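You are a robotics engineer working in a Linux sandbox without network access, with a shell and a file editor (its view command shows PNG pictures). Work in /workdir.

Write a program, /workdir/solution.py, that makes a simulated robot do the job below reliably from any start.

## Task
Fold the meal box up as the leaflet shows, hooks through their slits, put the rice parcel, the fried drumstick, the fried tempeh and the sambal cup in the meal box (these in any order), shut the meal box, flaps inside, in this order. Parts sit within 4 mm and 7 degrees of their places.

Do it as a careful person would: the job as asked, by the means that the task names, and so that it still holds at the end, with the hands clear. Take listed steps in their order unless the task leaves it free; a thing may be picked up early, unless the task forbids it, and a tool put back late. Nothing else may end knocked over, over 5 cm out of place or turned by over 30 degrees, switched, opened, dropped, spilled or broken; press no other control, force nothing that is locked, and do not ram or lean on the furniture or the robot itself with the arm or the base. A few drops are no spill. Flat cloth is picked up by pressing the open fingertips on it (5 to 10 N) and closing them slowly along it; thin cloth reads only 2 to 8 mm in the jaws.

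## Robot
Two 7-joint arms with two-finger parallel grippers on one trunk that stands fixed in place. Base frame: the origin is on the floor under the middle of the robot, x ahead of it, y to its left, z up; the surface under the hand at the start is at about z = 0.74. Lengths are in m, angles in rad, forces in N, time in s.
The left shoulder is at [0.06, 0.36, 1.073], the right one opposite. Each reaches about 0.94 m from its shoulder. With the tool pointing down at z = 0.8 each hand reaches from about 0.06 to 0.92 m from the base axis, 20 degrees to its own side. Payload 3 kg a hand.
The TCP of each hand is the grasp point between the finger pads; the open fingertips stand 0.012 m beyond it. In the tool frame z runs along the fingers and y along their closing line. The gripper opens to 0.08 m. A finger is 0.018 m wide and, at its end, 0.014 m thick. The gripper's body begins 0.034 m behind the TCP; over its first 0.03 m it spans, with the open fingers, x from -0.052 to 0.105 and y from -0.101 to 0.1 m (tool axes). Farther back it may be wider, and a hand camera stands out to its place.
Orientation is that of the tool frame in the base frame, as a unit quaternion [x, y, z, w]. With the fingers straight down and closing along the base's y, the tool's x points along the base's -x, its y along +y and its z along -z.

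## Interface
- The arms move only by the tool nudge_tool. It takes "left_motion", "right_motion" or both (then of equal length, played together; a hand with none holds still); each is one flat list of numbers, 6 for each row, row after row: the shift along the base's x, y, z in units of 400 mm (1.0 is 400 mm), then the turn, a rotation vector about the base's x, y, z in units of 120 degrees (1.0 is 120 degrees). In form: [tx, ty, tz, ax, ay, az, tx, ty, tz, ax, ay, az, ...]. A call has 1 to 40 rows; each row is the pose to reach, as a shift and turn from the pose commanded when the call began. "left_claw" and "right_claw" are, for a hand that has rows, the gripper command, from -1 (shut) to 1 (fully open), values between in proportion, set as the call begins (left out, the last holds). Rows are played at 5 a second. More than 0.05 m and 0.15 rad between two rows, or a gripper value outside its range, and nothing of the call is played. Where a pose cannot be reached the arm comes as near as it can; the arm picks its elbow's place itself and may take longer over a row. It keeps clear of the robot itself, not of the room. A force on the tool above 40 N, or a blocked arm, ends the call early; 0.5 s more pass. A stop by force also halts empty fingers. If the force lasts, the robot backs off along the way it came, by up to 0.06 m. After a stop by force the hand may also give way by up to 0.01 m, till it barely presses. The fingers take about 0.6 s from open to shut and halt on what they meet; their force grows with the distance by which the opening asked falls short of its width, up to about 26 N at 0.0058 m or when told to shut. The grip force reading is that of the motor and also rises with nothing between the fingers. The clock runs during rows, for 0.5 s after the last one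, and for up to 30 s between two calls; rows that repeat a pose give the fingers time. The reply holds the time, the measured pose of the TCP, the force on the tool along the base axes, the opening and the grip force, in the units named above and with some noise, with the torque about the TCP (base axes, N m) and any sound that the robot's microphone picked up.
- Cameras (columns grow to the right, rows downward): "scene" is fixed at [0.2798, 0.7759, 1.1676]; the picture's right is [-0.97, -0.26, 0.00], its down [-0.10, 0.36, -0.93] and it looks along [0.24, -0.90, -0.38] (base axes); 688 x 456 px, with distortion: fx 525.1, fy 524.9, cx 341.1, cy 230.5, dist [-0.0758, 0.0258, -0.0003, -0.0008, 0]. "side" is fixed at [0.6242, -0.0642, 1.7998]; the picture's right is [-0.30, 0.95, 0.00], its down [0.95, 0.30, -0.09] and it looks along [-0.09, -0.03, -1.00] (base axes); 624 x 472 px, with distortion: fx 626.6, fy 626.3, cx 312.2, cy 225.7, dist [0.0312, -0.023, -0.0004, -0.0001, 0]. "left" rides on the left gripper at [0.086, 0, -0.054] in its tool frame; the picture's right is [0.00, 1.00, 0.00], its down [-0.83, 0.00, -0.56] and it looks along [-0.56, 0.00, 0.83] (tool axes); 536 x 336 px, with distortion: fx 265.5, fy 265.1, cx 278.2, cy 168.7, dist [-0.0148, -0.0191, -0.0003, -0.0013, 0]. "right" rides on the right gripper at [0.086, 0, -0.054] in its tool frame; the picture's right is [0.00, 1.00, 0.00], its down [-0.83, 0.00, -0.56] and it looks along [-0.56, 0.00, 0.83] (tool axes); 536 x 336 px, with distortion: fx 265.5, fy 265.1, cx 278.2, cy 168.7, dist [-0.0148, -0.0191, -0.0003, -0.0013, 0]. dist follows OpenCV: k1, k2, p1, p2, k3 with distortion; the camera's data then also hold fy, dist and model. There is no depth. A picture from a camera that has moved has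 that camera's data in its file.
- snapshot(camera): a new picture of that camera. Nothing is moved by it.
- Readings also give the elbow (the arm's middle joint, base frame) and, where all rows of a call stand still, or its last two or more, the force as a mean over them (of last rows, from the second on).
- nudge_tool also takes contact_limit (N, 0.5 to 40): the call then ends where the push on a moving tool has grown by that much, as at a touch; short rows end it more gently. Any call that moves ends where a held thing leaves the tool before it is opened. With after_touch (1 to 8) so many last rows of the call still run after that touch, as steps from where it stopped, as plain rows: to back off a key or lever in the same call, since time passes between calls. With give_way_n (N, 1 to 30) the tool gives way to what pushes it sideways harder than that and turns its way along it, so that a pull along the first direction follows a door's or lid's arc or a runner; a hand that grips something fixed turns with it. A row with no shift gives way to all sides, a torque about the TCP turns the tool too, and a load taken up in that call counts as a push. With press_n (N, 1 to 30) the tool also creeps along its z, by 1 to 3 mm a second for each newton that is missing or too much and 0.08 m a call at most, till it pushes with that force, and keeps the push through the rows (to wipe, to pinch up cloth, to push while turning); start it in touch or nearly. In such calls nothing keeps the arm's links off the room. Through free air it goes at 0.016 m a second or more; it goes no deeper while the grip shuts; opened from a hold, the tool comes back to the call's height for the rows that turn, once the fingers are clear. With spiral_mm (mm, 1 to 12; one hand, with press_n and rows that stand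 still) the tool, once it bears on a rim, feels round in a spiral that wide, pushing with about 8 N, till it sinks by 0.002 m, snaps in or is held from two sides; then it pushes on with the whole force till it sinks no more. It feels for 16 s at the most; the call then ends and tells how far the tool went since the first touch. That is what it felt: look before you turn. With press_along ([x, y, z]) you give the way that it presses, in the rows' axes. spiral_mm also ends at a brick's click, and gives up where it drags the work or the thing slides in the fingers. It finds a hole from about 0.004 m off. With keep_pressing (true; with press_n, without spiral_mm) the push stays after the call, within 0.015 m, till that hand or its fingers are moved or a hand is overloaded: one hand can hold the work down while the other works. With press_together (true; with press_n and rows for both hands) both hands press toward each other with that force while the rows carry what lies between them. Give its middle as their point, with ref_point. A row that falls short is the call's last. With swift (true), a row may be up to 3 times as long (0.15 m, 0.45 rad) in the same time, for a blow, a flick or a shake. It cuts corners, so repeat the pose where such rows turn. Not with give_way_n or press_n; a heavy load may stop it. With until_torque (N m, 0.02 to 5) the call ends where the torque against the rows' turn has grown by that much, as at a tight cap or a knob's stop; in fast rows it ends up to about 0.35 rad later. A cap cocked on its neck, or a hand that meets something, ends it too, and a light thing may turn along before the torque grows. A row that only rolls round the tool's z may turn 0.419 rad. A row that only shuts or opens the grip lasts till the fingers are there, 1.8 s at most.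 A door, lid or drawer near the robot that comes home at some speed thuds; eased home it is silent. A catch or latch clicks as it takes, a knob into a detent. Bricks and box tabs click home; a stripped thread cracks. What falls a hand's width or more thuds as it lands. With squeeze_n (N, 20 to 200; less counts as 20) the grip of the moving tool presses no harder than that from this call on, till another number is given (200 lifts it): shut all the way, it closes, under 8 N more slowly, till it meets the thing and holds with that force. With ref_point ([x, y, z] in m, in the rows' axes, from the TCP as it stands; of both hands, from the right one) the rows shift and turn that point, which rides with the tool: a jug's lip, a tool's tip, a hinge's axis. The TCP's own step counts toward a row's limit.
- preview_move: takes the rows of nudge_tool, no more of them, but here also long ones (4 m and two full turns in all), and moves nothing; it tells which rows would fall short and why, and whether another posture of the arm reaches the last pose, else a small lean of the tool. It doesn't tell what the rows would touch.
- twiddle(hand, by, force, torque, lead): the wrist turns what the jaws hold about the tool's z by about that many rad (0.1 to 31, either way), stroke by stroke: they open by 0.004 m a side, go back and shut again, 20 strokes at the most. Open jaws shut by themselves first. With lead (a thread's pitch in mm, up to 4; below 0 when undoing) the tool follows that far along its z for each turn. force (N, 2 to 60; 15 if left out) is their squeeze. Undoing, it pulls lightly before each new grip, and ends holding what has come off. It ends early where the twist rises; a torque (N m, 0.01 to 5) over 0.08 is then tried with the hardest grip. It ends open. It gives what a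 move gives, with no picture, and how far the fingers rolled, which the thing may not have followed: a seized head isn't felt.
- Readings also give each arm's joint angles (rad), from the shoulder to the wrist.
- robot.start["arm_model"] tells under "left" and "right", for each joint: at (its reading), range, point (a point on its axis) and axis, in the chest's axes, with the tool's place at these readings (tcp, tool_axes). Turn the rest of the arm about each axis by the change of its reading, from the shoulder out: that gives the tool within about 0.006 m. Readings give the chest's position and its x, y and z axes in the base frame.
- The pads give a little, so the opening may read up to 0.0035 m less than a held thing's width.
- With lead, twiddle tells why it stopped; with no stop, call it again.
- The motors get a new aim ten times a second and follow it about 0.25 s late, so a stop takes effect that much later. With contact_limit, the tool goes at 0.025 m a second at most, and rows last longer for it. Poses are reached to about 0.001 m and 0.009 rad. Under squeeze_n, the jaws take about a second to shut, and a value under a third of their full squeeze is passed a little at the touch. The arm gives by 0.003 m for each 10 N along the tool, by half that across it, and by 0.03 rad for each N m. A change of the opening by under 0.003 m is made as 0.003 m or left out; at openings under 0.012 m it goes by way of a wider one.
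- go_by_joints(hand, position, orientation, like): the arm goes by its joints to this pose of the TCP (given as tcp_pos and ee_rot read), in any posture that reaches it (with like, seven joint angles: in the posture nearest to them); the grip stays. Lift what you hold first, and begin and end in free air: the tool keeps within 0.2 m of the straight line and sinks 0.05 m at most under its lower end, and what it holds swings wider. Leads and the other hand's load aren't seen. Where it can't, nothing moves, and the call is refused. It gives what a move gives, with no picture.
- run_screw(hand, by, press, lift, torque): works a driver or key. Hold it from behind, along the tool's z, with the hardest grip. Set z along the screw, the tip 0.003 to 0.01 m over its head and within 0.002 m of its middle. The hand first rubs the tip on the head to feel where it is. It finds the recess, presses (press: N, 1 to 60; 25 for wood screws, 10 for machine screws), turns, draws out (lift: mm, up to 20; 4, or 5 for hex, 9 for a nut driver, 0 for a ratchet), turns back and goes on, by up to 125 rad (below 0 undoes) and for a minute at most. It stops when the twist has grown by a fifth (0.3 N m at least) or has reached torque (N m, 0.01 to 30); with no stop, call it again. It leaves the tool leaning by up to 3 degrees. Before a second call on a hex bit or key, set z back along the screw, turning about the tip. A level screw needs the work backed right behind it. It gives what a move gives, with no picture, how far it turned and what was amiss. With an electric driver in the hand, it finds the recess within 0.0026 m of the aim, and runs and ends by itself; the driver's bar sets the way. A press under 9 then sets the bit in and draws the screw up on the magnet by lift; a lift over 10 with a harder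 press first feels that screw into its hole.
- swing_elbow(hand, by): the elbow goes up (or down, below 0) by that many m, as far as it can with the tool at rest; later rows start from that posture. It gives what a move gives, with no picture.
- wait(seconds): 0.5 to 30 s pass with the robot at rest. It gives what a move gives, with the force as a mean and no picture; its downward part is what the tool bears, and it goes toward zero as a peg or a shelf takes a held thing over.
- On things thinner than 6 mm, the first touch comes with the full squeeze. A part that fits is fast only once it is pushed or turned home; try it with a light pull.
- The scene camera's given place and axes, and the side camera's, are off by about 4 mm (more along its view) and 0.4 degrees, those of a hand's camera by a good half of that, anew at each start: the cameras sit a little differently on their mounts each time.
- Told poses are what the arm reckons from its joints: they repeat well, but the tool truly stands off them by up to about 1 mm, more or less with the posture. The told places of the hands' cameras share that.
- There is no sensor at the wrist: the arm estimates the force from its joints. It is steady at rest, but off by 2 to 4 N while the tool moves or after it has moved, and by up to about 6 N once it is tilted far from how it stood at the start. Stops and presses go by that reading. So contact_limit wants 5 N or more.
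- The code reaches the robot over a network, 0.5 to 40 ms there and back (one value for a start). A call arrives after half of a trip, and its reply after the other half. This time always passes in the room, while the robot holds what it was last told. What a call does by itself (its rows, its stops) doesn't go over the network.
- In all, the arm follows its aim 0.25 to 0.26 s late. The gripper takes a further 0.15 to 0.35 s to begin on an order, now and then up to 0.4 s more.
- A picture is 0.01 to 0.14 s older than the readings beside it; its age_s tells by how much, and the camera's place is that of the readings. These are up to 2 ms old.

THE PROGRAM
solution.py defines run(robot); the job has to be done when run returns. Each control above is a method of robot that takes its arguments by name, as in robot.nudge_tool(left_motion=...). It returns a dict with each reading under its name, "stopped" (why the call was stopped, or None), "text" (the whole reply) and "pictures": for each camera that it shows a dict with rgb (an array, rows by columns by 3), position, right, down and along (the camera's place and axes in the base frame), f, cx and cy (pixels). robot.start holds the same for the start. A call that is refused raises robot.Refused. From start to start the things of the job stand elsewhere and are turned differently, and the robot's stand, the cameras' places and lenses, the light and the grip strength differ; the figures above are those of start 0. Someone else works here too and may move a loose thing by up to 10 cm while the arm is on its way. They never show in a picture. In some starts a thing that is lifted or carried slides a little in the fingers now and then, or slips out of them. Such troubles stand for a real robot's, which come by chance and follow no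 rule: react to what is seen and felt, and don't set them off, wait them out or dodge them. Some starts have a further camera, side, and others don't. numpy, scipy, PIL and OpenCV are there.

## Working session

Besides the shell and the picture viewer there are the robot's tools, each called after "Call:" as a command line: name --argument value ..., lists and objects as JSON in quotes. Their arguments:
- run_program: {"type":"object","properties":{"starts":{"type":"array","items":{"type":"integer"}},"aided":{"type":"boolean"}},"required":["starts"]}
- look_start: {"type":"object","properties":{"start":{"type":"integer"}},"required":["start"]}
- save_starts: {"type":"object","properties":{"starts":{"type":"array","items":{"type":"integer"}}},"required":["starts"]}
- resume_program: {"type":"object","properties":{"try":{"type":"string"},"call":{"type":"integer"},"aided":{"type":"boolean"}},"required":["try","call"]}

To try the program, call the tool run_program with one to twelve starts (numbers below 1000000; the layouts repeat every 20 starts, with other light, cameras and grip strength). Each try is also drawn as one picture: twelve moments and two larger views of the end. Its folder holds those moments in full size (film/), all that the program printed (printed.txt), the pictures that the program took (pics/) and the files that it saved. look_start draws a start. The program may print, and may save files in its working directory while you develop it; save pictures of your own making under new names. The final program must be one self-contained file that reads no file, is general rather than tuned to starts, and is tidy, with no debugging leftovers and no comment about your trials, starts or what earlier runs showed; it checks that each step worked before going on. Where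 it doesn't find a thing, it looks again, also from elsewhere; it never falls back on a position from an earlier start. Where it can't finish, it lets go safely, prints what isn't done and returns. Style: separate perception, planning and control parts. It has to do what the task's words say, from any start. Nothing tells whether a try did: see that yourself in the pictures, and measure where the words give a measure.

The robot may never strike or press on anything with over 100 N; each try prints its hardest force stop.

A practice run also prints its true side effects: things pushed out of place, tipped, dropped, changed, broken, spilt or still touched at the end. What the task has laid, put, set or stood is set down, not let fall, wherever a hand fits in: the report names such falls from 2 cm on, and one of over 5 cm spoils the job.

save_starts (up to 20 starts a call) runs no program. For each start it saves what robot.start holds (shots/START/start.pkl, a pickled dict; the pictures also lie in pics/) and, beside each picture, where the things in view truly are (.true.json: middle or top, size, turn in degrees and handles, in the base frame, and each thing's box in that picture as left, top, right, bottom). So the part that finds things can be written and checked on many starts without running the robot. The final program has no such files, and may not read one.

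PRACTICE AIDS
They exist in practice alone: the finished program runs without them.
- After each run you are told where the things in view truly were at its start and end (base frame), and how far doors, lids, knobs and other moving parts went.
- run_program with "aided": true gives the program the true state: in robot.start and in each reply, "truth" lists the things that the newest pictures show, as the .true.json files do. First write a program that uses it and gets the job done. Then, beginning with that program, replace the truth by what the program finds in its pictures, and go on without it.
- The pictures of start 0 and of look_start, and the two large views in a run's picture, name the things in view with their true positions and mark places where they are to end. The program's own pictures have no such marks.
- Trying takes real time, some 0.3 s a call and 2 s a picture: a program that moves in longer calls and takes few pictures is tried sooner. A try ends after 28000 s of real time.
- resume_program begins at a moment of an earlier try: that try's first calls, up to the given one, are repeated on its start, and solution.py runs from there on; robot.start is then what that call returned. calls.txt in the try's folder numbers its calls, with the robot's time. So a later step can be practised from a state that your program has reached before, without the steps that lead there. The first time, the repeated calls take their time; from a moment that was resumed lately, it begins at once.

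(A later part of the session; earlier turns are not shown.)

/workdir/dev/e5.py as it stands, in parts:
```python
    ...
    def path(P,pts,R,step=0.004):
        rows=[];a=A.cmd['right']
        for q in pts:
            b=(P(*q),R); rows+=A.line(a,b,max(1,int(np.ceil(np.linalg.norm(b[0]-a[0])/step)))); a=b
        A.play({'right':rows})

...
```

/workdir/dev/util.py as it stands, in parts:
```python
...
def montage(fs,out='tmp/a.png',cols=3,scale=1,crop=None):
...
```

Call:
run_program --starts '[0,20,40]' --aided true

```text
start 0: the program ran to its end; ended at 211 s after 130 calls; force stops 0; side effects: meal box front is still touched; picture: runs/016_start0/film.png
truly, at the start (base frame, m): meal box middle [0.578, -0.067, 0.741], turned 86.0 degrees; rice parcel middle [0.559, -0.395, 0.76], turned 132.0 degrees; meal box inside top [0.578, -0.067, 0.741], turned 86.0 degrees; fried drumstick middle [0.51, 0.307, 0.759], turned 94.0 degrees; fried tempeh middle [0.601, 0.321, 0.753], turned 80.0 degrees; sambal cup middle [0.626, -0.327, 0.757], turned 136.0 degrees; yellow tray middle [0.536, 0.32, 0.746], turned 86.0 degrees; meal box back left hook middle [0.493, -0.196, 0.741], turned to 0.0 degrees (shut 90.0, open 0.0); meal box back right hook middle [0.511, 0.073, 0.741], turned to 0.0 degrees (shut 90.0, open 0.0); meal box back left corner tab middle [0.486, -0.169, 0.741], turned to 0.0 degrees (shut 90.0, open 0.0); meal box left lid wing middle [0.399, -0.15, 0.741], turned to 0.0 degrees (shut 90.0, open 0.0); meal box back right corner tab middle [0.5, 0.048, 0.741], turned to 0.0 degrees (shut 90.0, open 0.0); meal box left wall middle [0.57, -0.184, 0.741], turned to 0.0 degrees (shut 90.0, open 0.0); meal box right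 wall middle [0.586, 0.05, 0.741], turned to 0.0 degrees (shut 90.0, open 0.0); meal box right lid wing middle [0.412, 0.04, 0.741], turned to 0.0 degrees (shut 90.0, open 0.0); pink tray middle [0.587, -0.366, 0.746], turned 136.0 degrees
truly, at the end (base frame, m): meal box middle [0.516, -0.003, 0.741], turned 90.0 degrees; rice parcel middle [0.559, -0.395, 0.76], turned 132.0 degrees; meal box inside top [0.516, -0.003, 0.742], turned 90.0 degrees; fried drumstick middle [0.51, 0.307, 0.759], turned 94.0 degrees; fried tempeh middle [0.601, 0.321, 0.753], turned 80.0 degrees; sambal cup middle [0.626, -0.327, 0.757], turned 136.0 degrees; meal box front wall middle [0.575, -0.003, 0.769], turned to 89.7 degrees (shut 90.0, open 0.0); meal box front left corner tab middle [0.557, -0.093, 0.768], turned to 90.6 degrees (shut 90.0, open 0.0); meal box front left hook middle [0.535, -0.088, 0.759], turned to 88.6 degrees (shut 90.0, open 0.0); meal box left wall middle [0.517, -0.091, 0.77], turned to 91.2 degrees (shut 90.0, open 0.0); meal box back right hook middle [0.471, 0.102, 0.78], turned to 92.9 degrees (shut 90.0, open 0.0); meal box back right corner tab middle [0.45, 0.096, 0.771], turned to 60.1 degrees (shut 90.0, open 0.0); meal box right wall middle [0.516, 0.085, 0.77], turned to 89.7 degrees (shut 90.0, open 0.0); meal box front right hook middle [0.54, 0.109, 0.759], turned to 88.9 degrees (shut 90.0, open 0.0); meal box front right corner tab middle [0.56, 0.099, 0.768], turned to 51.0 degrees (shut 90.0, open 0.0); meal box back left hook middle [0.473, -0.108, 0.78], turned to 92.3 degrees (shut 90.0, open 0.0)
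truly, parts that move: meal box back left hook turns from 90 (shut) to 0 (open) degrees: 0 at the start, -0.1 to 172 on the way, 92.3 at the end; meal box back right hook turns from 90 (shut) to 0 (open) degrees: 0 at the start, -0.2 to 172 on the way, 92.9 at the end; meal box back left corner tab turns from 90 (shut) to 0 (open) degrees: 0 at the start, -0.2 to 125 on the way, 61.6 at the end; meal box left lid wing turns from 90 (shut) to 0 (open) degrees: 0 at the start, 0 to 0.2 on the way, 0.2 at the end; meal box back right corner tab turns from 90 (shut) to 0 (open) degrees: 0 at the start, -0.2 to 122.1 on the way, 60.1 at the end; meal box left wall turns from 90 (shut) to 0 (open) degrees: 0 at the start, 0 to 167.3 on the way, 91.2 at the end; meal box right wall turns from 90 (shut) to 0 (open) degrees: 0 at the start, 0 to 166.6 on the way, 89.7 at the end; meal box right lid wing turns from 90 (shut) to 0 (open) degrees: 0 at the start, 0 to 0.8 on the way, 0.8 at the end

start 20: the program crashed; ended at 195 s after 96 calls; force stops 1, the hardest at 40 N; side effects: none; picture: runs/016_start20/film.png
truly, at the start (base frame, m): meal box middle [0.578, -0.067, 0.741], turned 86.0 degrees; rice parcel middle [0.559, -0.395, 0.76], turned 132.0 degrees; meal box inside top [0.578, -0.067, 0.741], turned 86.0 degrees; fried drumstick middle [0.51, 0.307, 0.759], turned 94.0 degrees; fried tempeh middle [0.601, 0.321, 0.753], turned 80.0 degrees; sambal cup middle [0.626, -0.327, 0.757], turned 136.0 degrees; meal box back left hook middle [0.493, -0.196, 0.741], turned to 0.0 degrees (shut 90.0, open 0.0); meal box back left corner tab middle [0.486, -0.169, 0.741], turned to 0.0 degrees (shut 90.0, open 0.0); meal box left lid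 wing middle [0.399, -0.15, 0.741], turned to 0.0 degrees (shut 90.0, open 0.0); meal box left wall middle [0.57, -0.184, 0.741], turned to 0.0 degrees (shut 90.0, open 0.0); meal box back wall middle [0.491, -0.061, 0.741], turned to -0.0 degrees (shut 90.0, open 0.0); pink tray middle [0.587, -0.366, 0.746], turned 136.0 degrees; meal box front left hook middle [0.645, -0.207, 0.741], turned to 0.0 degrees (shut 90.0, open 0.0); meal box lid middle [0.406, -0.055, 0.741], turned to -0.0 degrees (shut 90.0, open 0.0); meal box front left corner tab middle [0.656, -0.181, 0.741], turned to 0.0 degrees (shut 90.0, open 0.0); yellow tray middle [0.536, 0.32, 0.746], turned 86.0 degrees
truly, at the end (base frame, m): meal box middle [0.52, -0.004, 0.741], turned 88.0 degrees; rice parcel middle [0.559, -0.395, 0.76], turned 132.0 degrees; meal box inside top [0.52, -0.004, 0.742], turned 88.0 degrees; fried drumstick middle [0.51, 0.307, 0.759], turned 94.0 degrees; fried tempeh middle [0.601, 0.321, 0.753], turned 80.0 degrees; sambal cup middle [0.626, -0.327, 0.757], turned 136.0 degrees; meal box back left hook middle [0.44, -0.106, 0.778], turned to 92.4 degrees (shut 90.0, open 0.0); meal box back left corner tab middle [0.431, -0.1, 0.757], turned to 60.8 degrees (shut 90.0, open 0.0); meal box left wall middle [0.517, -0.092, 0.77], turned to 89.8 degrees (shut 90.0, open 0.0); meal box back wall middle [0.433, -0.001, 0.741], turned to -0.1 degrees (shut 90.0, open 0.0); meal box back right hook middle [0.448, 0.104, 0.778], turned to 92.8 degrees (shut 90.0, open 0.0); meal box back right corner tab middle [0.438, 0.098, 0.757], turned to 61.4 degrees (shut 90.0, open 0.0); meal box right lid wing middle [0.35, 0.086, 0.75], turned to 102.4 degrees (shut 90.0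, open 0.0); meal box left lid wing middle [0.344, -0.081, 0.75], turned to 101.2 degrees (shut 90.0, open 0.0); meal box right wall middle [0.523, 0.084, 0.77], turned to 89.7 degrees (shut 90.0, open 0.0); meal box lid middle [0.347, 0.002, 0.741], turned to 0.1 degrees (shut 90.0, open 0.0)
truly, parts that move: meal box back left hook turns from 90 (shut) to 0 (open) degrees: 0 at the start, -0.1 to 172 on the way, 92.4 at the end; meal box back left corner tab turns from 90 (shut) to 0 (open) degrees: 0 at the start, -0.2 to 123 on the way, 60.8 at the end; meal box left lid wing turns from 90 (shut) to 0 (open) degrees: 0 at the start, 0 to 169.9 on the way, 101.2 at the end; meal box left wall turns from 90 (shut) to 0 (open) degrees: 0 at the start, 0 to 167.9 on the way, 89.8 at the end; meal box back wall turns from 90 (shut) to 0 (open) degrees: -0 at the start, -0.2 to 0.7 on the way, -0.1 at the end; meal box front left hook turns from 90 (shut) to 0 (open) degrees: 0 at the start, -0.1 to 172 on the way, 90.7 at the end; meal box lid turns from 90 (shut) to 0 (open) degrees: -0 at the start, -0.1 to 0.1 on the way, 0.1 at the end; meal box front left corner tab turns from 90 (shut) to 0 (open) degrees: 0 at the start, -0.2 to 0.6 on the way, 0.2 at the end
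Traceback (most recent call last):
  File "solution.py", line 298, in run
    front_wall(A,1); A.reframe()
    ~~~~~~~~~~^^^^^
  File "solution.py", line 234, in front_wall
    hold(A,-h,-h*50,60,ori(90+90*h,4),other=(*P(53,5),0))
    ~~~~^^^^^^^^^^^^^^^^^^^^^^^^^^^^^^^^^^^^^^^^^^^^^^^^^
  File "solution.py", line 96, in hold
    A.go(h,((x,y,5),R,12)); A.st('hold',h); A.held=(h,V(x,y,5),R)
    ~~~~^^^^^^^^^^^^^^^^^^
  File "solution.py", line 65, in go
    def go(s,h,*way,claw=None,**kw): return s.move({h:way} if way else {},{} if claw is None else {h:claw},**kw)
                                            ~~~~~~^^^^^^^^^^^^^^^^^^^^^^^^^^^^^^^^^^^^^^^^^^^^^^^^^^^^^^^^^^^^^^
  File "solution.py", line 54, in move
    s.last=s.r.nudge_tool(**a)
           ~~~~~~~~~~~~~~^^^^^
Refused: row 1 steps farther than a row can; nothing moved

start 40: the program crashed; ended at 157 s after 90 calls; force stops 6, the hardest at 40 N; side effects: meal box back is still touched; meal box lid is still touched; picture: runs/016_start40/film.png
truly, at the start (base frame, m): meal box middle [0.578, -0.067, 0.741], turned 86.0 degrees; rice parcel middle [0.559, -0.395, 0.76], turned 132.0 degrees; meal box inside top [0.578, -0.067, 0.741], turned 86.0 degrees; fried drumstick middle [0.51, 0.307, 0.759], turned 94.0 degrees; fried tempeh middle [0.601, 0.321, 0.753], turned 80.0 degrees; sambal cup middle [0.626, -0.327, 0.757], turned 136.0 degrees; meal box back right hook middle [0.511, 0.073, 0.741], turned to 0.0 degrees (shut 90.0, open 0.0); meal box back right corner tab middle [0.5, 0.048, 0.741], turned to 0.0 degrees (shut 90.0, open 0.0); pink tray middle [0.587, -0.366, 0.746], turned 136.0 degrees; yellow tray middle [0.536, 0.32, 0.746], turned 86.0 degrees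; meal box right lid wing middle [0.412, 0.04, 0.741], turned to 0.0 degrees (shut 90.0, open 0.0); meal box right wall middle [0.586, 0.05, 0.741], turned to 0.0 degrees (shut 90.0, open 0.0); meal box back left hook middle [0.493, -0.196, 0.741], turned to 0.0 degrees (shut 90.0, open 0.0); meal box left wall middle [0.57, -0.184, 0.741], turned to 0.0 degrees (shut 90.0, open 0.0); meal box back left corner tab middle [0.486, -0.169, 0.741], turned to 0.0 degrees (shut 90.0, open 0.0); meal box front right hook middle [0.664, 0.063, 0.741], turned to 0.0 degrees (shut 90.0, open 0.0)
truly, at the end (base frame, m): meal box middle [0.566, -0.056, 0.741], turned 87.0 degrees; rice parcel middle [0.559, -0.395, 0.76], turned 132.0 degrees; meal box inside top [0.566, -0.056, 0.742], turned 87.0 degrees; sambal cup middle [0.626, -0.327, 0.757], turned 136.0 degrees; meal box right lid wing middle [0.399, 0.049, 0.741], turned to 0.3 degrees (shut 90.0, open 0.0); meal box left lid wing middle [0.389, -0.131, 0.75], turned to 96.8 degrees (shut 90.0, open 0.0); meal box lid middle [0.393, -0.046, 0.741], turned to 0.2 degrees (shut 90.0, open 0.0); meal box back left corner tab middle [0.475, -0.16, 0.741], turned to 0.5 degrees (shut 90.0, open 0.0); meal box back wall middle [0.479, -0.051, 0.741], turned to -0.2 degrees (shut 90.0, open 0.0); meal box back left hook middle [0.483, -0.182, 0.746], turned to 88.8 degrees (shut 90.0, open 0.0); meal box back right corner tab middle [0.486, 0.048, 0.757], turned to 61.1 degrees (shut 90.0, open 0.0); meal box tuck flap middle [0.323, -0.042, 0.741], turned to -0.0 degrees (shut 90.0, open 0.0); meal box back right hook middle [0.496, 0.053, 0.778], turned to 93.7 degrees (shut 90.0, open 0.0); meal box left wall middle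 [0.561, -0.142, 0.77], turned to 92.8 degrees (shut 90.0, open 0.0); meal box right wall middle [0.571, 0.031, 0.77], turned to 92.3 degrees (shut 90.0, open 0.0); meal box front left hook middle [0.635, -0.19, 0.746], turned to 88.5 degrees (shut 90.0, open 0.0)
truly, parts that move: meal box back right hook turns from 90 (shut) to 0 (open) degrees: 0 at the start, -0.2 to 172 on the way, 93.7 at the end; meal box back right corner tab turns from 90 (shut) to 0 (open) degrees: 0 at the start, -0.2 to 123.5 on the way, 61.1 at the end; meal box right lid wing turns from 90 (shut) to 0 (open) degrees: 0 at the start, 0 to 0.4 on the way, 0.3 at the end; meal box right wall turns from 90 (shut) to 0 (open) degrees: 0 at the start, 0 to 166.7 on the way, 92.3 at the end; meal box back left hook turns from 90 (shut) to 0 (open) degrees: 0 at the start, -0.1 to 172 on the way, 88.8 at the end; meal box left wall turns from 90 (shut) to 0 (open) degrees: 0 at the start, 0 to 167.9 on the way, 92.8 at the end; meal box back left corner tab turns from 90 (shut) to 0 (open) degrees: 0 at the start, -0.2 to 0.5 on the way, 0.5 at the end; meal box front right hook turns from 90 (shut) to 0 (open) degrees: 0 at the start, -0.1 to 172 on the way, 89.9 at the end
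Traceback (most recent call last):
  File "solution.py", line 293, in run
    flap(A,s,86,196,22,17,174,dw,air=True)
    ~~~~^^^^^^^^^^^^^^^^^^^^^^^^^^^^^^^^^^
  File "solution.py", line 176, in flap
    fold(A,s,P,L,*a,**k); A.reframe()
    ~~~~^^^^^^^^^^^^^^^^
  File "solution.py", line 226, in fold
    dz,du=engage(A,h,P,L,air)
    ^^^^^
TypeError: cannot unpack non-iterable NoneType object
```

```bash
cd /workdir; cat runs/016_start20/log.txt | cut -c1-200 | grep -v '^hold\|^176'; for k in 0 40; do echo == $k; grep -v '^hold\|^176\|^top\|^tab' runs/016_start$k/log.txt | sed 's/ [lr]\[.*|//' | cut -c1-150; done
```

```text
press 4.0 r[ 0.8 -0.5 13.9] F[-3.   2.7 17.3] | [ 1. -1.  1.] 86 t0 
dragged 6.3 r[66.1 73.  13.8] F[-6.4 -6.3 19. ] | [60. 65.  1.] 89 t0 LW=1.1
[514.  -3. 740.]
engaged dz 0.3 du -0.5 hov 0.2 18.0 l[154.5   0.4  12.5] F[ 9.3 -0.3  1.9] | [ 1. -1.  1.] 89 t0 
top 25.6 l[54.4 -0.8 23.2] F[10.1  1.2  9.5] | [ 1. -2.  1.] 89 t0 RW=167.5
off 28.5 l[121.6   0.4  80.8] F[-1.1 -1.   2.2] | [ 1. -2.  1.] 89 t0 RW=89.9
engaged dz 0.3 du -1.1 hov 0.7 38.1 r[-153.9   -0.3   13. ] F[-9.1 -1.5  0.4] | [0. 0. 1.] 89 t0 LW=-0
top 45.7 r[-54.6  -1.5  23.1] F[-9.3 -1.2  7.3] | [-1. -1.  1.] 89 t0 FW=0.8 LW=167.8
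off 48.6 r[-121.     0.6   81.2] F[ 0.3 -0.8  1.3] | [-1. -1.  1.] 89 t0 LW=89.9
engaged dz 0.4 du -1.5 hov 0.8 54.8 r[-144.8  -76.2   15.4] F[-7.2 -2.   0.8] | [0. 0. 1.] 89 t0 FW=0.1
off 60.2 r[-133.6  -75.8   37.3] F[-1.  -1.8  1.2] | [0. 0. 1.] 89 t0 FLH=91.9
engaged dz 0.3 du -1.0 hov 0.7 67.4 r[-145.4   75.8   15.2] F[-6.3 -1.7  1.7] | [0. 0. 1.] 89 t0 
off 72.0 r[-133.6   76.5   37.3] F[-0.9 -0.6  0.4] | [0. 0. 1.] 89 t0 BLH=88.8
engaged dz 0.4 du -1.3 hov 0.1 77.4 r[-138.8   79.7   12.5] F[-8.8  0.9  2. ] | [0. 0. 1.] 89 t0 BLH=151.9
top 81.8 r[-81.7  80.2  40.4] F[-1.8 -0.8  0.6] | [1. 0. 1.] 89 t0 BLH=92.5 BLT=123
off 83.7 r[-137.2   80.1   53.3] F[-1.7  0.1 -0.2] | [0. 0. 1.] 89 t0 BLT=60.9
engaged dz -1.5 du -2.2 hov 0.9 91.0 r[-114.8  196.6   11.4] F[-5.1 -1.8 -0.1] | [1. 0. 1.] 89 t0 
top 96.3 r[-78.3 195.9  16.5] F[-0.1 -0.9  2.3] | [0. 0. 1.] 89 t0 LWG=169.7
off 106.5 r[-106.7  195.9   47.9] F[-1.  -1.4 -0.7] | [0. 0. 1.] 89 t0 LWG=101.3
engaged dz -0.1 du -0.0 hov 0.6 116.7 l[146.3 -76.2  14.7] F[8.2 1.3 4.1] | [ 1. -1.  1.] 89 t0 
off 121.3 l[132.9 -75.7  37.1] F[-0.9  1.6  1.4] | [ 1. -2.  1.] 89 t0 
engaged dz -0.1 du -0.5 hov 0.3 127.5 l[145.9  76.2  14.4] F[ 6.3 -0.   4.1] | [0. 0. 1.] 89 t0 
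off 132.1 l[133.8  76.4  36.7] F[0.6 1.  2.3] | [0. 0. 1.] 89 t0 BRH=89.1
engaged dz 0.7 du -0.7 hov -0.4 137.6 l[139.4  80.5  12.3] F[6.3 0.4 3.8] | [0. 0. 1.] 89 t0 BRH=153.7
top 142.0 l[81.6 80.3 40.3] F[1.3 1.3 3. ] | [0. 0. 1.] 89 t0 BRH=92.9 BRT=124
off 143.9 l[136.9  80.6  53. ] F[1.  1.  1.9] | [0. 0. 1.] 89 t0 BRT=61.5
engaged dz -1.5 du -1.6 hov 0.6 151.1 l[115.4 196.6  11.1] F[6.9 0.8 3.7] | [-0.  1.  1.] 89 t0 
top 156.3 l[ 78.5 196.6  15.9] F[-0.5 -0.   1.9] | [1. 1. 1.] 89 t0 RWG=171.8
off 166.5 l[106.7 195.7  46.7] F[-0.9  1.1  3.9] | [1. 1. 1.] 89 t0 RWG=102.4
engaged dz -1.5 du -1.9 hov -0.2 172.0 l[ 56.  265.6  10.3] F[0.4 3.2 2.7] | [-1. -1.  1.] 89 t0 
top 177.2 l[ 55.  218.4  16.7] F[-0.3  1.   3.9] | [-3. -3.  1.] 88 t0 TF=169.3
off 187.6 l[ 54.8 253.4  53. ] F[ 0.2 -0.8 -0.2] | [-3. -3.  1.] 88 t0 TF=101.2
   !! stopped in row 8 (right hand): the force on the tool passed its limit at 40 N (the reading
   SHORT -1 [-50.4  59.7   9.7] [-55.8  55.5  57. ] [-0.14, 0.532, 0.665, 2.363, -0.616, 0.38, -0.504]
== 0
press 4.4 [ 1. -1.  1.] 86 t0 
dragged 6.7 [59. 66.  1.] 90 t0 LW=0.8 RW=0.8
[515.  -3. 740.]
engaged dz 0.6 du -1.4 hov 0.6 18.5 [0. 0. 1.] 90 t0 RW=0.1
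off 29.6 [ 1. -1.  1.] 90 t0 RW=91
engaged dz 0.2 du 0.2 hov 0.1 39.0 [-1. -0.  1.] 90 t0 LW=-0
off 50.1 [-1. -1.  1.] 90 t0 LW=91.4
engaged dz 0.1 du -0.2 hov 0.6 56.5 [0. 0. 1.] 90 t0 FW=0.1
off 61.3 [ 0. -1.  1.] 90 t0 FLH=89.8
engaged dz 0.1 du -0.1 hov 1.0 67.8 [0. 0. 1.] 90 t0 
off 72.4 [0. 0. 1.] 90 t0 BLH=88.6
engaged dz 0.5 du -0.6 hov 0.2 77.9 [0. 0. 1.] 89 t0 BLH=152.3 BLT=1
off 84.2 [0. 0. 1.] 89 t0 BLT=61.8
engaged dz 0.4 du -0.9 hov 1.2 94.0 [-0.  1.  1.] 89 t0 
off 98.7 [0. 0. 1.] 89 t0 FRH=90.1
engaged dz 0.4 du -0.7 hov 1.0 105.2 [1. 0. 1.] 89 t0 
off 109.8 [1. 0. 1.] 89 t0 BRH=89.2
engaged dz 0.6 du -1.9 hov 0.8 115.3 [0. 0. 1.] 89 t0 BRH=151.7
off 121.7 [ 0. -1.  1.] 89 t0 BRT=55.2
engaged dz 0.6 du -2.1 hov 2.0 131.8 [-0.  1.  1.] 89 t0 FW=1
63 136.0 [-0.  1.  1.] 90 t0 FW=12.5
raised 140.4 [1. 2. 1.] 90 t0 FW=80
   !! heard: click
extra 1 145.0 [0. 0. 1.] 90 t0 FRT=87.9
released 146.7 [0. 0. 1.] 90 t0 
   !! heard: click
released 161.8 [-1. -1.  1.] 90 t0 
at wall 168.1 [0. 0. 1.] 90 t0 
pinched 0.0012 170.2 [-0.  1.  2.] 90 t1 
tip 30 171.7 [-0.  9. 31.] 90 t29 
tip 60 173.2 [-0. 31. 52.] 89 t59 
tip 90 175.0 [ 1. 57. 60.] 90 t91 RWG=0.8
[2.166, 1.138, -1.278, 2.738, -0.654, -0.503, 1.988]
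90 178.1 [ 5. 57. 61.] 90 t92 BLT=75.6 FLT=90.7 FRT=51.4
extra 1 178.8 [ 5. 57. 61.] 90 t92 BLT=76.5 RW=91.8
extra 2 179.5 [ 6. 57. 61.] 90 t92 
extra 3 180.2 [ 6. 56. 61.] 90 t92 BLT=77.6
extra 4 180.9 [ 7. 56. 61.] 90 t92 
extra 5 181.7 [ 8. 56. 61.] 90 t92 RW=92.7
untip 60 185.0 [-0. 29. 53.] 89 t64 RW=91.4
untip 30 186.5 [-1.  6. 32.] 90 t33 RW=90.2
untip 0 188.0 [0. 0. 2.] 90 t1 BLT=61.6
upright 192.1 | [-0.  1.  1.] 90 t0 
90 202.9 [-2.  1.  1.] 91 t0 BRT=68.3
extra 1 203.7 [-2.  2.  1.] 91 t0 BRT=70
extra 2 204.4 [-2.  2.  1.] 91 t0 BRT=71.2
extra 3 205.1 [-2.  2.  1.] 92 t0 BRT=72.5 FW=89.8
extra 4 205.8 [-2.  2.  1.] 92 t0 BRT=73.8
extra 5 206.5 [-2.  2.  1.] 92 t0 BRT=75.3
end 210.8 | [-1.  1.  1.] 90 t0 BRT=60.1
== 40
press 4.4 [ 1. -1.  1.] 86 t0 
   !! stopped in row 4 (right hand): the force on the tool passed its limit at 40 N (the reading
dragged 5.7 [18. 17.  1.] 87 t0 LW=1.1
[562. -48. 740.]
engaged dz 0.3 du -1.0 hov 0.7 17.9 [ 1. -1.  1.] 87 t0 
off 29.6 [ 0. -1.  1.] 87 t0 RW=92.6
engaged dz -0.5 du -1.0 hov 0.1 39.8 [ 0. -1.  1.] 87 t0 LW=-0
off 51.4 [ 0. -2.  1.] 87 t0 LW=93.2
engaged dz -0.4 du -0.5 hov 0.8 57.7 [0. 0. 1.] 87 t0 
off 62.7 [0. 0. 1.] 87 t0 FLH=89
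engaged dz -0.3 du -0.7 hov 0.6 69.1 [0. 0. 1.] 87 t0 
off 73.8 [0. 0. 1.] 87 t0 BLH=88.4
   !! stopped in row 3 (right hand): the force on the tool passed its limit at 40 N (the reading
engaged dz 10.0 du -3.5 hov -0.2 78.8 [-6. -0.  1.] 87 t0 BLH=127.7
off 85.5 [-7. -0.  1.] 87 t0 
engaged dz -1.5 du -1.3 hov 1.4 92.8 [0. 0. 1.] 87 t0 
off 102.3 [-1. -1.  1.] 87 t0 LWG=96.9
engaged dz 0.2 du 0.1 hov 0.3 112.6 [1. 0. 1.] 87 t0 
off 117.2 [ 1. -1.  1.] 87 t0 FRH=89.9
engaged dz 0.3 du -0.8 hov 0.0 123.7 [0. 0. 1.] 87 t0 
off 128.4 [0. 0. 1.] 87 t0 BRH=89.8
engaged dz 0.5 du -1.6 hov -0.2 133.8 [0. 0. 1.] 87 t0 BRH=140.7
off 140.1 [0. 0. 1.] 87 t0 BRT=61.2
   !! stopped in row 7 (left hand): the force on the tool passed its limit at 40 N (the readings
engaged dz -1.5 du 1.0 hov 2.0 147.0 [-0.  1.  1.] 87 t0 
   !! stopped in row 1 (left hand): the force on the tool passed its limit at 40 N (the readings
   !! stopped in row 8 (left hand): the force on the tool passed its limit at 40 N (the readings
engaged dz -1.5 du -0.6 hov 2.2 150.9 [0. 0. 1.] 87 t0 
   !! stopped in row 6 (left hand): the force on the tool passed its limit at 40 N (the readings
engaged dz -1.5 du 3.1 hov 2.0 154.6 [-1. -0.  1.] 87 t0 
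```

```bash
cd /workdir && tail -n 42 runs/016_start0/log.txt | cut -c1-170; python3 -c "
import sys; sys.path.insert(0,'dev')
from util import *
fs=sorted(glob.glob('runs/016_start0/pics/*.png'))[-7:-1]; montage(fs,cols=3)"
```

```text
off 121.7 l[136.7  80.9  53. ] F[-1.4  1.1 -0.9] | [ 0. -1.  1.] 89 t0 BRT=55.2
hold 127.3 r[-50.3  59.9  13.5] F[-3.9  5.9 22.7] | [-0.  1.  1.] 89 t0 FRH=89
engaged dz 0.6 du -2.1 hov 2.0 131.8 l[  40.4 -122.9   14.6] F[ 0.3 -5.4 -0.2] | [-0.  1.  1.] 89 t0 FW=1
63 136.0 l[ 39.2 -90.9  60.2] F[-0.1 -1.  -1.7] r[-49.9  59.8  13.5] F[-3.9  5.5 22.3] | [-0.  1.  1.] 90 t0 FW=12.5
raised 140.4 l[ 87.3 -75.1  49.3] F[ 2.3 -5.1  8.5] | [1. 2. 1.] 90 t0 FW=80
tab 15 141.3 l[ 88.3 -66.4  44.1] F[ 1.3 -3.6 -0.7] | [0. 0. 1.] 90 t0 FRT=15.4 FW=90.5
tab 45 142.2 l[ 86.2 -59.8  43.8] F[ 2.5 -4.8 -1.4] | [0. 0. 1.] 90 t0 FRT=43.4
tab 70 143.1 l[ 78.7 -56.1  44.8] F[ 2.8 -2.8 -0.5] | [0. 0. 1.] 90 t0 FRT=67.9
tab 90 144.2 l[ 69.9 -54.7  44.9] F[ 2.  -4.3 -2. ] | [0. 0. 1.] 90 t0 FRT=87
   !! heard: click
extra 1 145.0 l[ 69.5 -54.8  44.8] F[ 3.2 -2.3 -1.2] | [0. 0. 1.] 90 t0 FRT=87.9
released 146.7 l[ 84.6 -68.4  94.6] F[ 1.2 -0.4 -1. ] | [0. 0. 1.] 90 t0 
hold 156.2 l[49.6 59.5 14.1] F[ 5.8  5.4 23.6] | [ 0. -1.  1.] 90 t0 
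tab 15 157.4 r[-89.3 -67.4  44.3] F[ 1.6 -0.6 -2.7] | [-1. -1.  1.] 90 t0 FLT=16.4
tab 45 158.3 r[-86.7 -60.7  44.9] F[ 0.7 -0.2 -1.7] | [-1. -1.  1.] 90 t0 FLT=45.9
tab 70 159.2 r[-80.  -57.   44.9] F[ 1.3  0.6 -1.1] | [-1. -1.  1.] 90 t0 FLT=71.1
   !! heard: click
tab 90 160.3 r[-72.2 -56.2  44.3] F[-1.8 -0.2 -1.4] | [-1. -1.  1.] 90 t0 FLT=88.4
released 161.8 r[-84.8 -69.9  93.8] F[-0.   1.  -1.5] | [-1. -1.  1.] 90 t0 
at wall 168.1 l[ 88.  -18.1  55.2] F[ 1.4 -0.7  0.3] | [0. 0. 1.] 90 t0 
pinched 0.0012 170.2 l[ 88.  -18.2  55. ] F[ 1.5 -0.5  0.3] | [-0.  1.  2.] 90 t1 
tip 30 171.7 l[88.5 18.9 86.4] F[-0.3 -1.6  0.5] | [-0.  9. 31.] 90 t29 
tip 60 173.2 l[87.6 66.5 94.5] F[-0.5 -1.3  1.2] | [-0. 31. 52.] 89 t59 
tip 90 175.0 l[ 88.4 111.   77.9] F[-0.3 -0.5  0.9] | [ 1. 57. 60.] 90 t91 RWG=0.8
[2.166, 1.138, -1.278, 2.738, -0.654, -0.503, 1.988]
90 178.1 r[-107.    79.3   33.3] F[-6.7  2.3 -0.9] l[ 90.4 111.2  77.7] F[4.3 0.  4. ] | [ 5. 57. 61.] 90 t92 BLT=75.6 FLT=90.7 FRT=51.4
extra 1 178.8 r[-106.3   79.3   33.8] F[-7.1  2.7 -0.9] l[ 90.6 111.2  77.7] F[5.  0.  3.6] | [ 5. 57. 61.] 90 t92 BLT=76.5 RW=91.8
extra 2 179.5 r[-105.8   79.    33.4] F[-7.8  2.8 -0.3] l[ 90.8 111.1  77.7] F[5.2 0.  3.6] | [ 6. 57. 61.] 90 t92 
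extra 3 180.2 r[-104.5   78.6   33.7] F[-9.1  2.9 -0.2] l[ 91.5 110.9  77.7] F[5.9 0.  3.4] | [ 6. 56. 61.] 90 t92 BLT=77.6
extra 4 180.9 r[-104.3   78.1   33.4] F[-9.3  2.8  0. ] l[ 91.5 110.9  77.7] F[5.9 0.  3.5] | [ 7. 56. 61.] 90 t92 
extra 5 181.7 r[-103.1   78.2   33.3] F[-10.8   2.7   0.3] l[ 92.3 110.7  77.7] F[ 7.5 -0.1  3. ] | [ 8. 56. 61.] 90 t92 RW=92.7
untip 60 185.0 l[87.9 65.9 94.9] F[-0.1  1.7  2.6] | [-0. 29. 53.] 89 t64 RW=91.4
untip 30 186.5 l[87.3 18.2 88.8] F[ 2.8 -1.   5.2] | [-1.  6. 32.] 90 t33 RW=90.2
untip 0 188.0 l[ 88.4 -18.5  56.9] F[ 2.5 -0.5  3. ] | [0. 0. 2.] 90 t1 BLT=61.6
upright 192.1 | [-0.  1.  1.] 90 t0 
90 202.9 l[110.8  29.8  39.2] F[ 3.4 -2.1  2.6] r[-45.2 -57.7  52.1] F[ 0.4  0.8 -1.5] | [-2.  1.  1.] 91 t0 BRT=68.3
extra 1 203.7 l[109.3  29.3  39. ] F[ 3.3 -2.5  3.3] r[-45.1 -57.7  52.1] F[-0.   0.9 -1.4] | [-2.  2.  1.] 91 t0 BRT=70
extra 2 204.4 l[108.3  29.5  39. ] F[ 3.7 -3.   4.1] r[-45.1 -57.7  52.1] F[-0.   1.1 -1.5] | [-2.  2.  1.] 91 t0 BRT=71.2
extra 3 205.1 l[107.5  29.2  39. ] F[ 3.4 -2.8  3.4] r[-45.1 -57.7  52.1] F[ 0.4  1.4 -1.6] | [-2.  2.  1.] 92 t0 BRT=72.5 FW=89.8
extra 4 205.8 l[106.4  29.4  39.2] F[ 3.4 -2.8  3.8] r[-45.1 -57.7  52.1] F[ 0.4  1.5 -1.7] | [-2.  2.  1.] 92 t0 BRT=73.8
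extra 5 206.5 l[105.2  29.3  39.4] F[ 3.3 -1.9  3.9] r[-45.1 -57.6  52.1] F[ 0.5  1.6 -1.6] | [-2.  2.  1.] 92 t0 BRT=75.3
end 210.8 | [-1.  1.  1.] 90 t0 BRT=60.1
```

View /workdir/tmp/a.png

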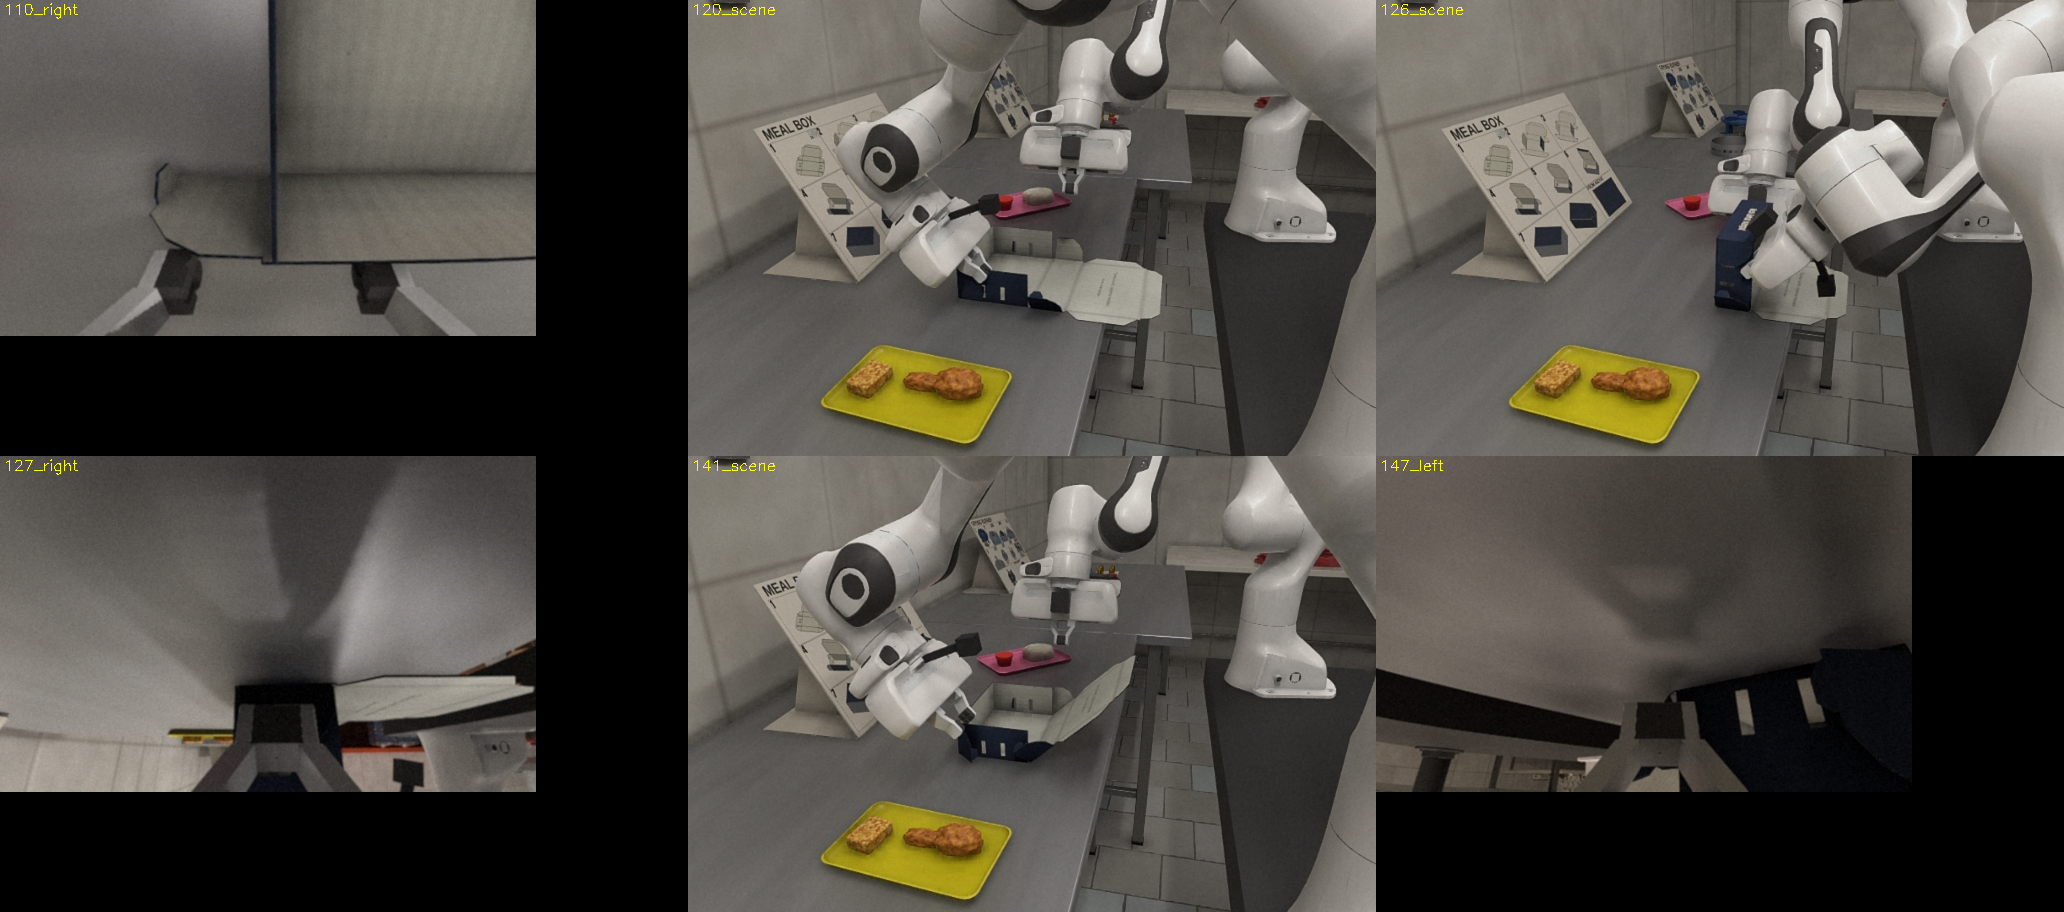

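```bash
cd /workdir && python3 -c "
import sys; sys.path.insert(0,'dev')
from util import *
fs=['runs/016_start0/pics/%s_scene.png'%k for k in (120,126,141)]
ims=[(255*(np.array(Image.open(f).convert('RGB'))/255)**0.6).astype(np.uint8) for f in fs]
montage(ims,cols=3,scale=3.5,crop=(215,180,375,320))"
```

```text
(no output)
```

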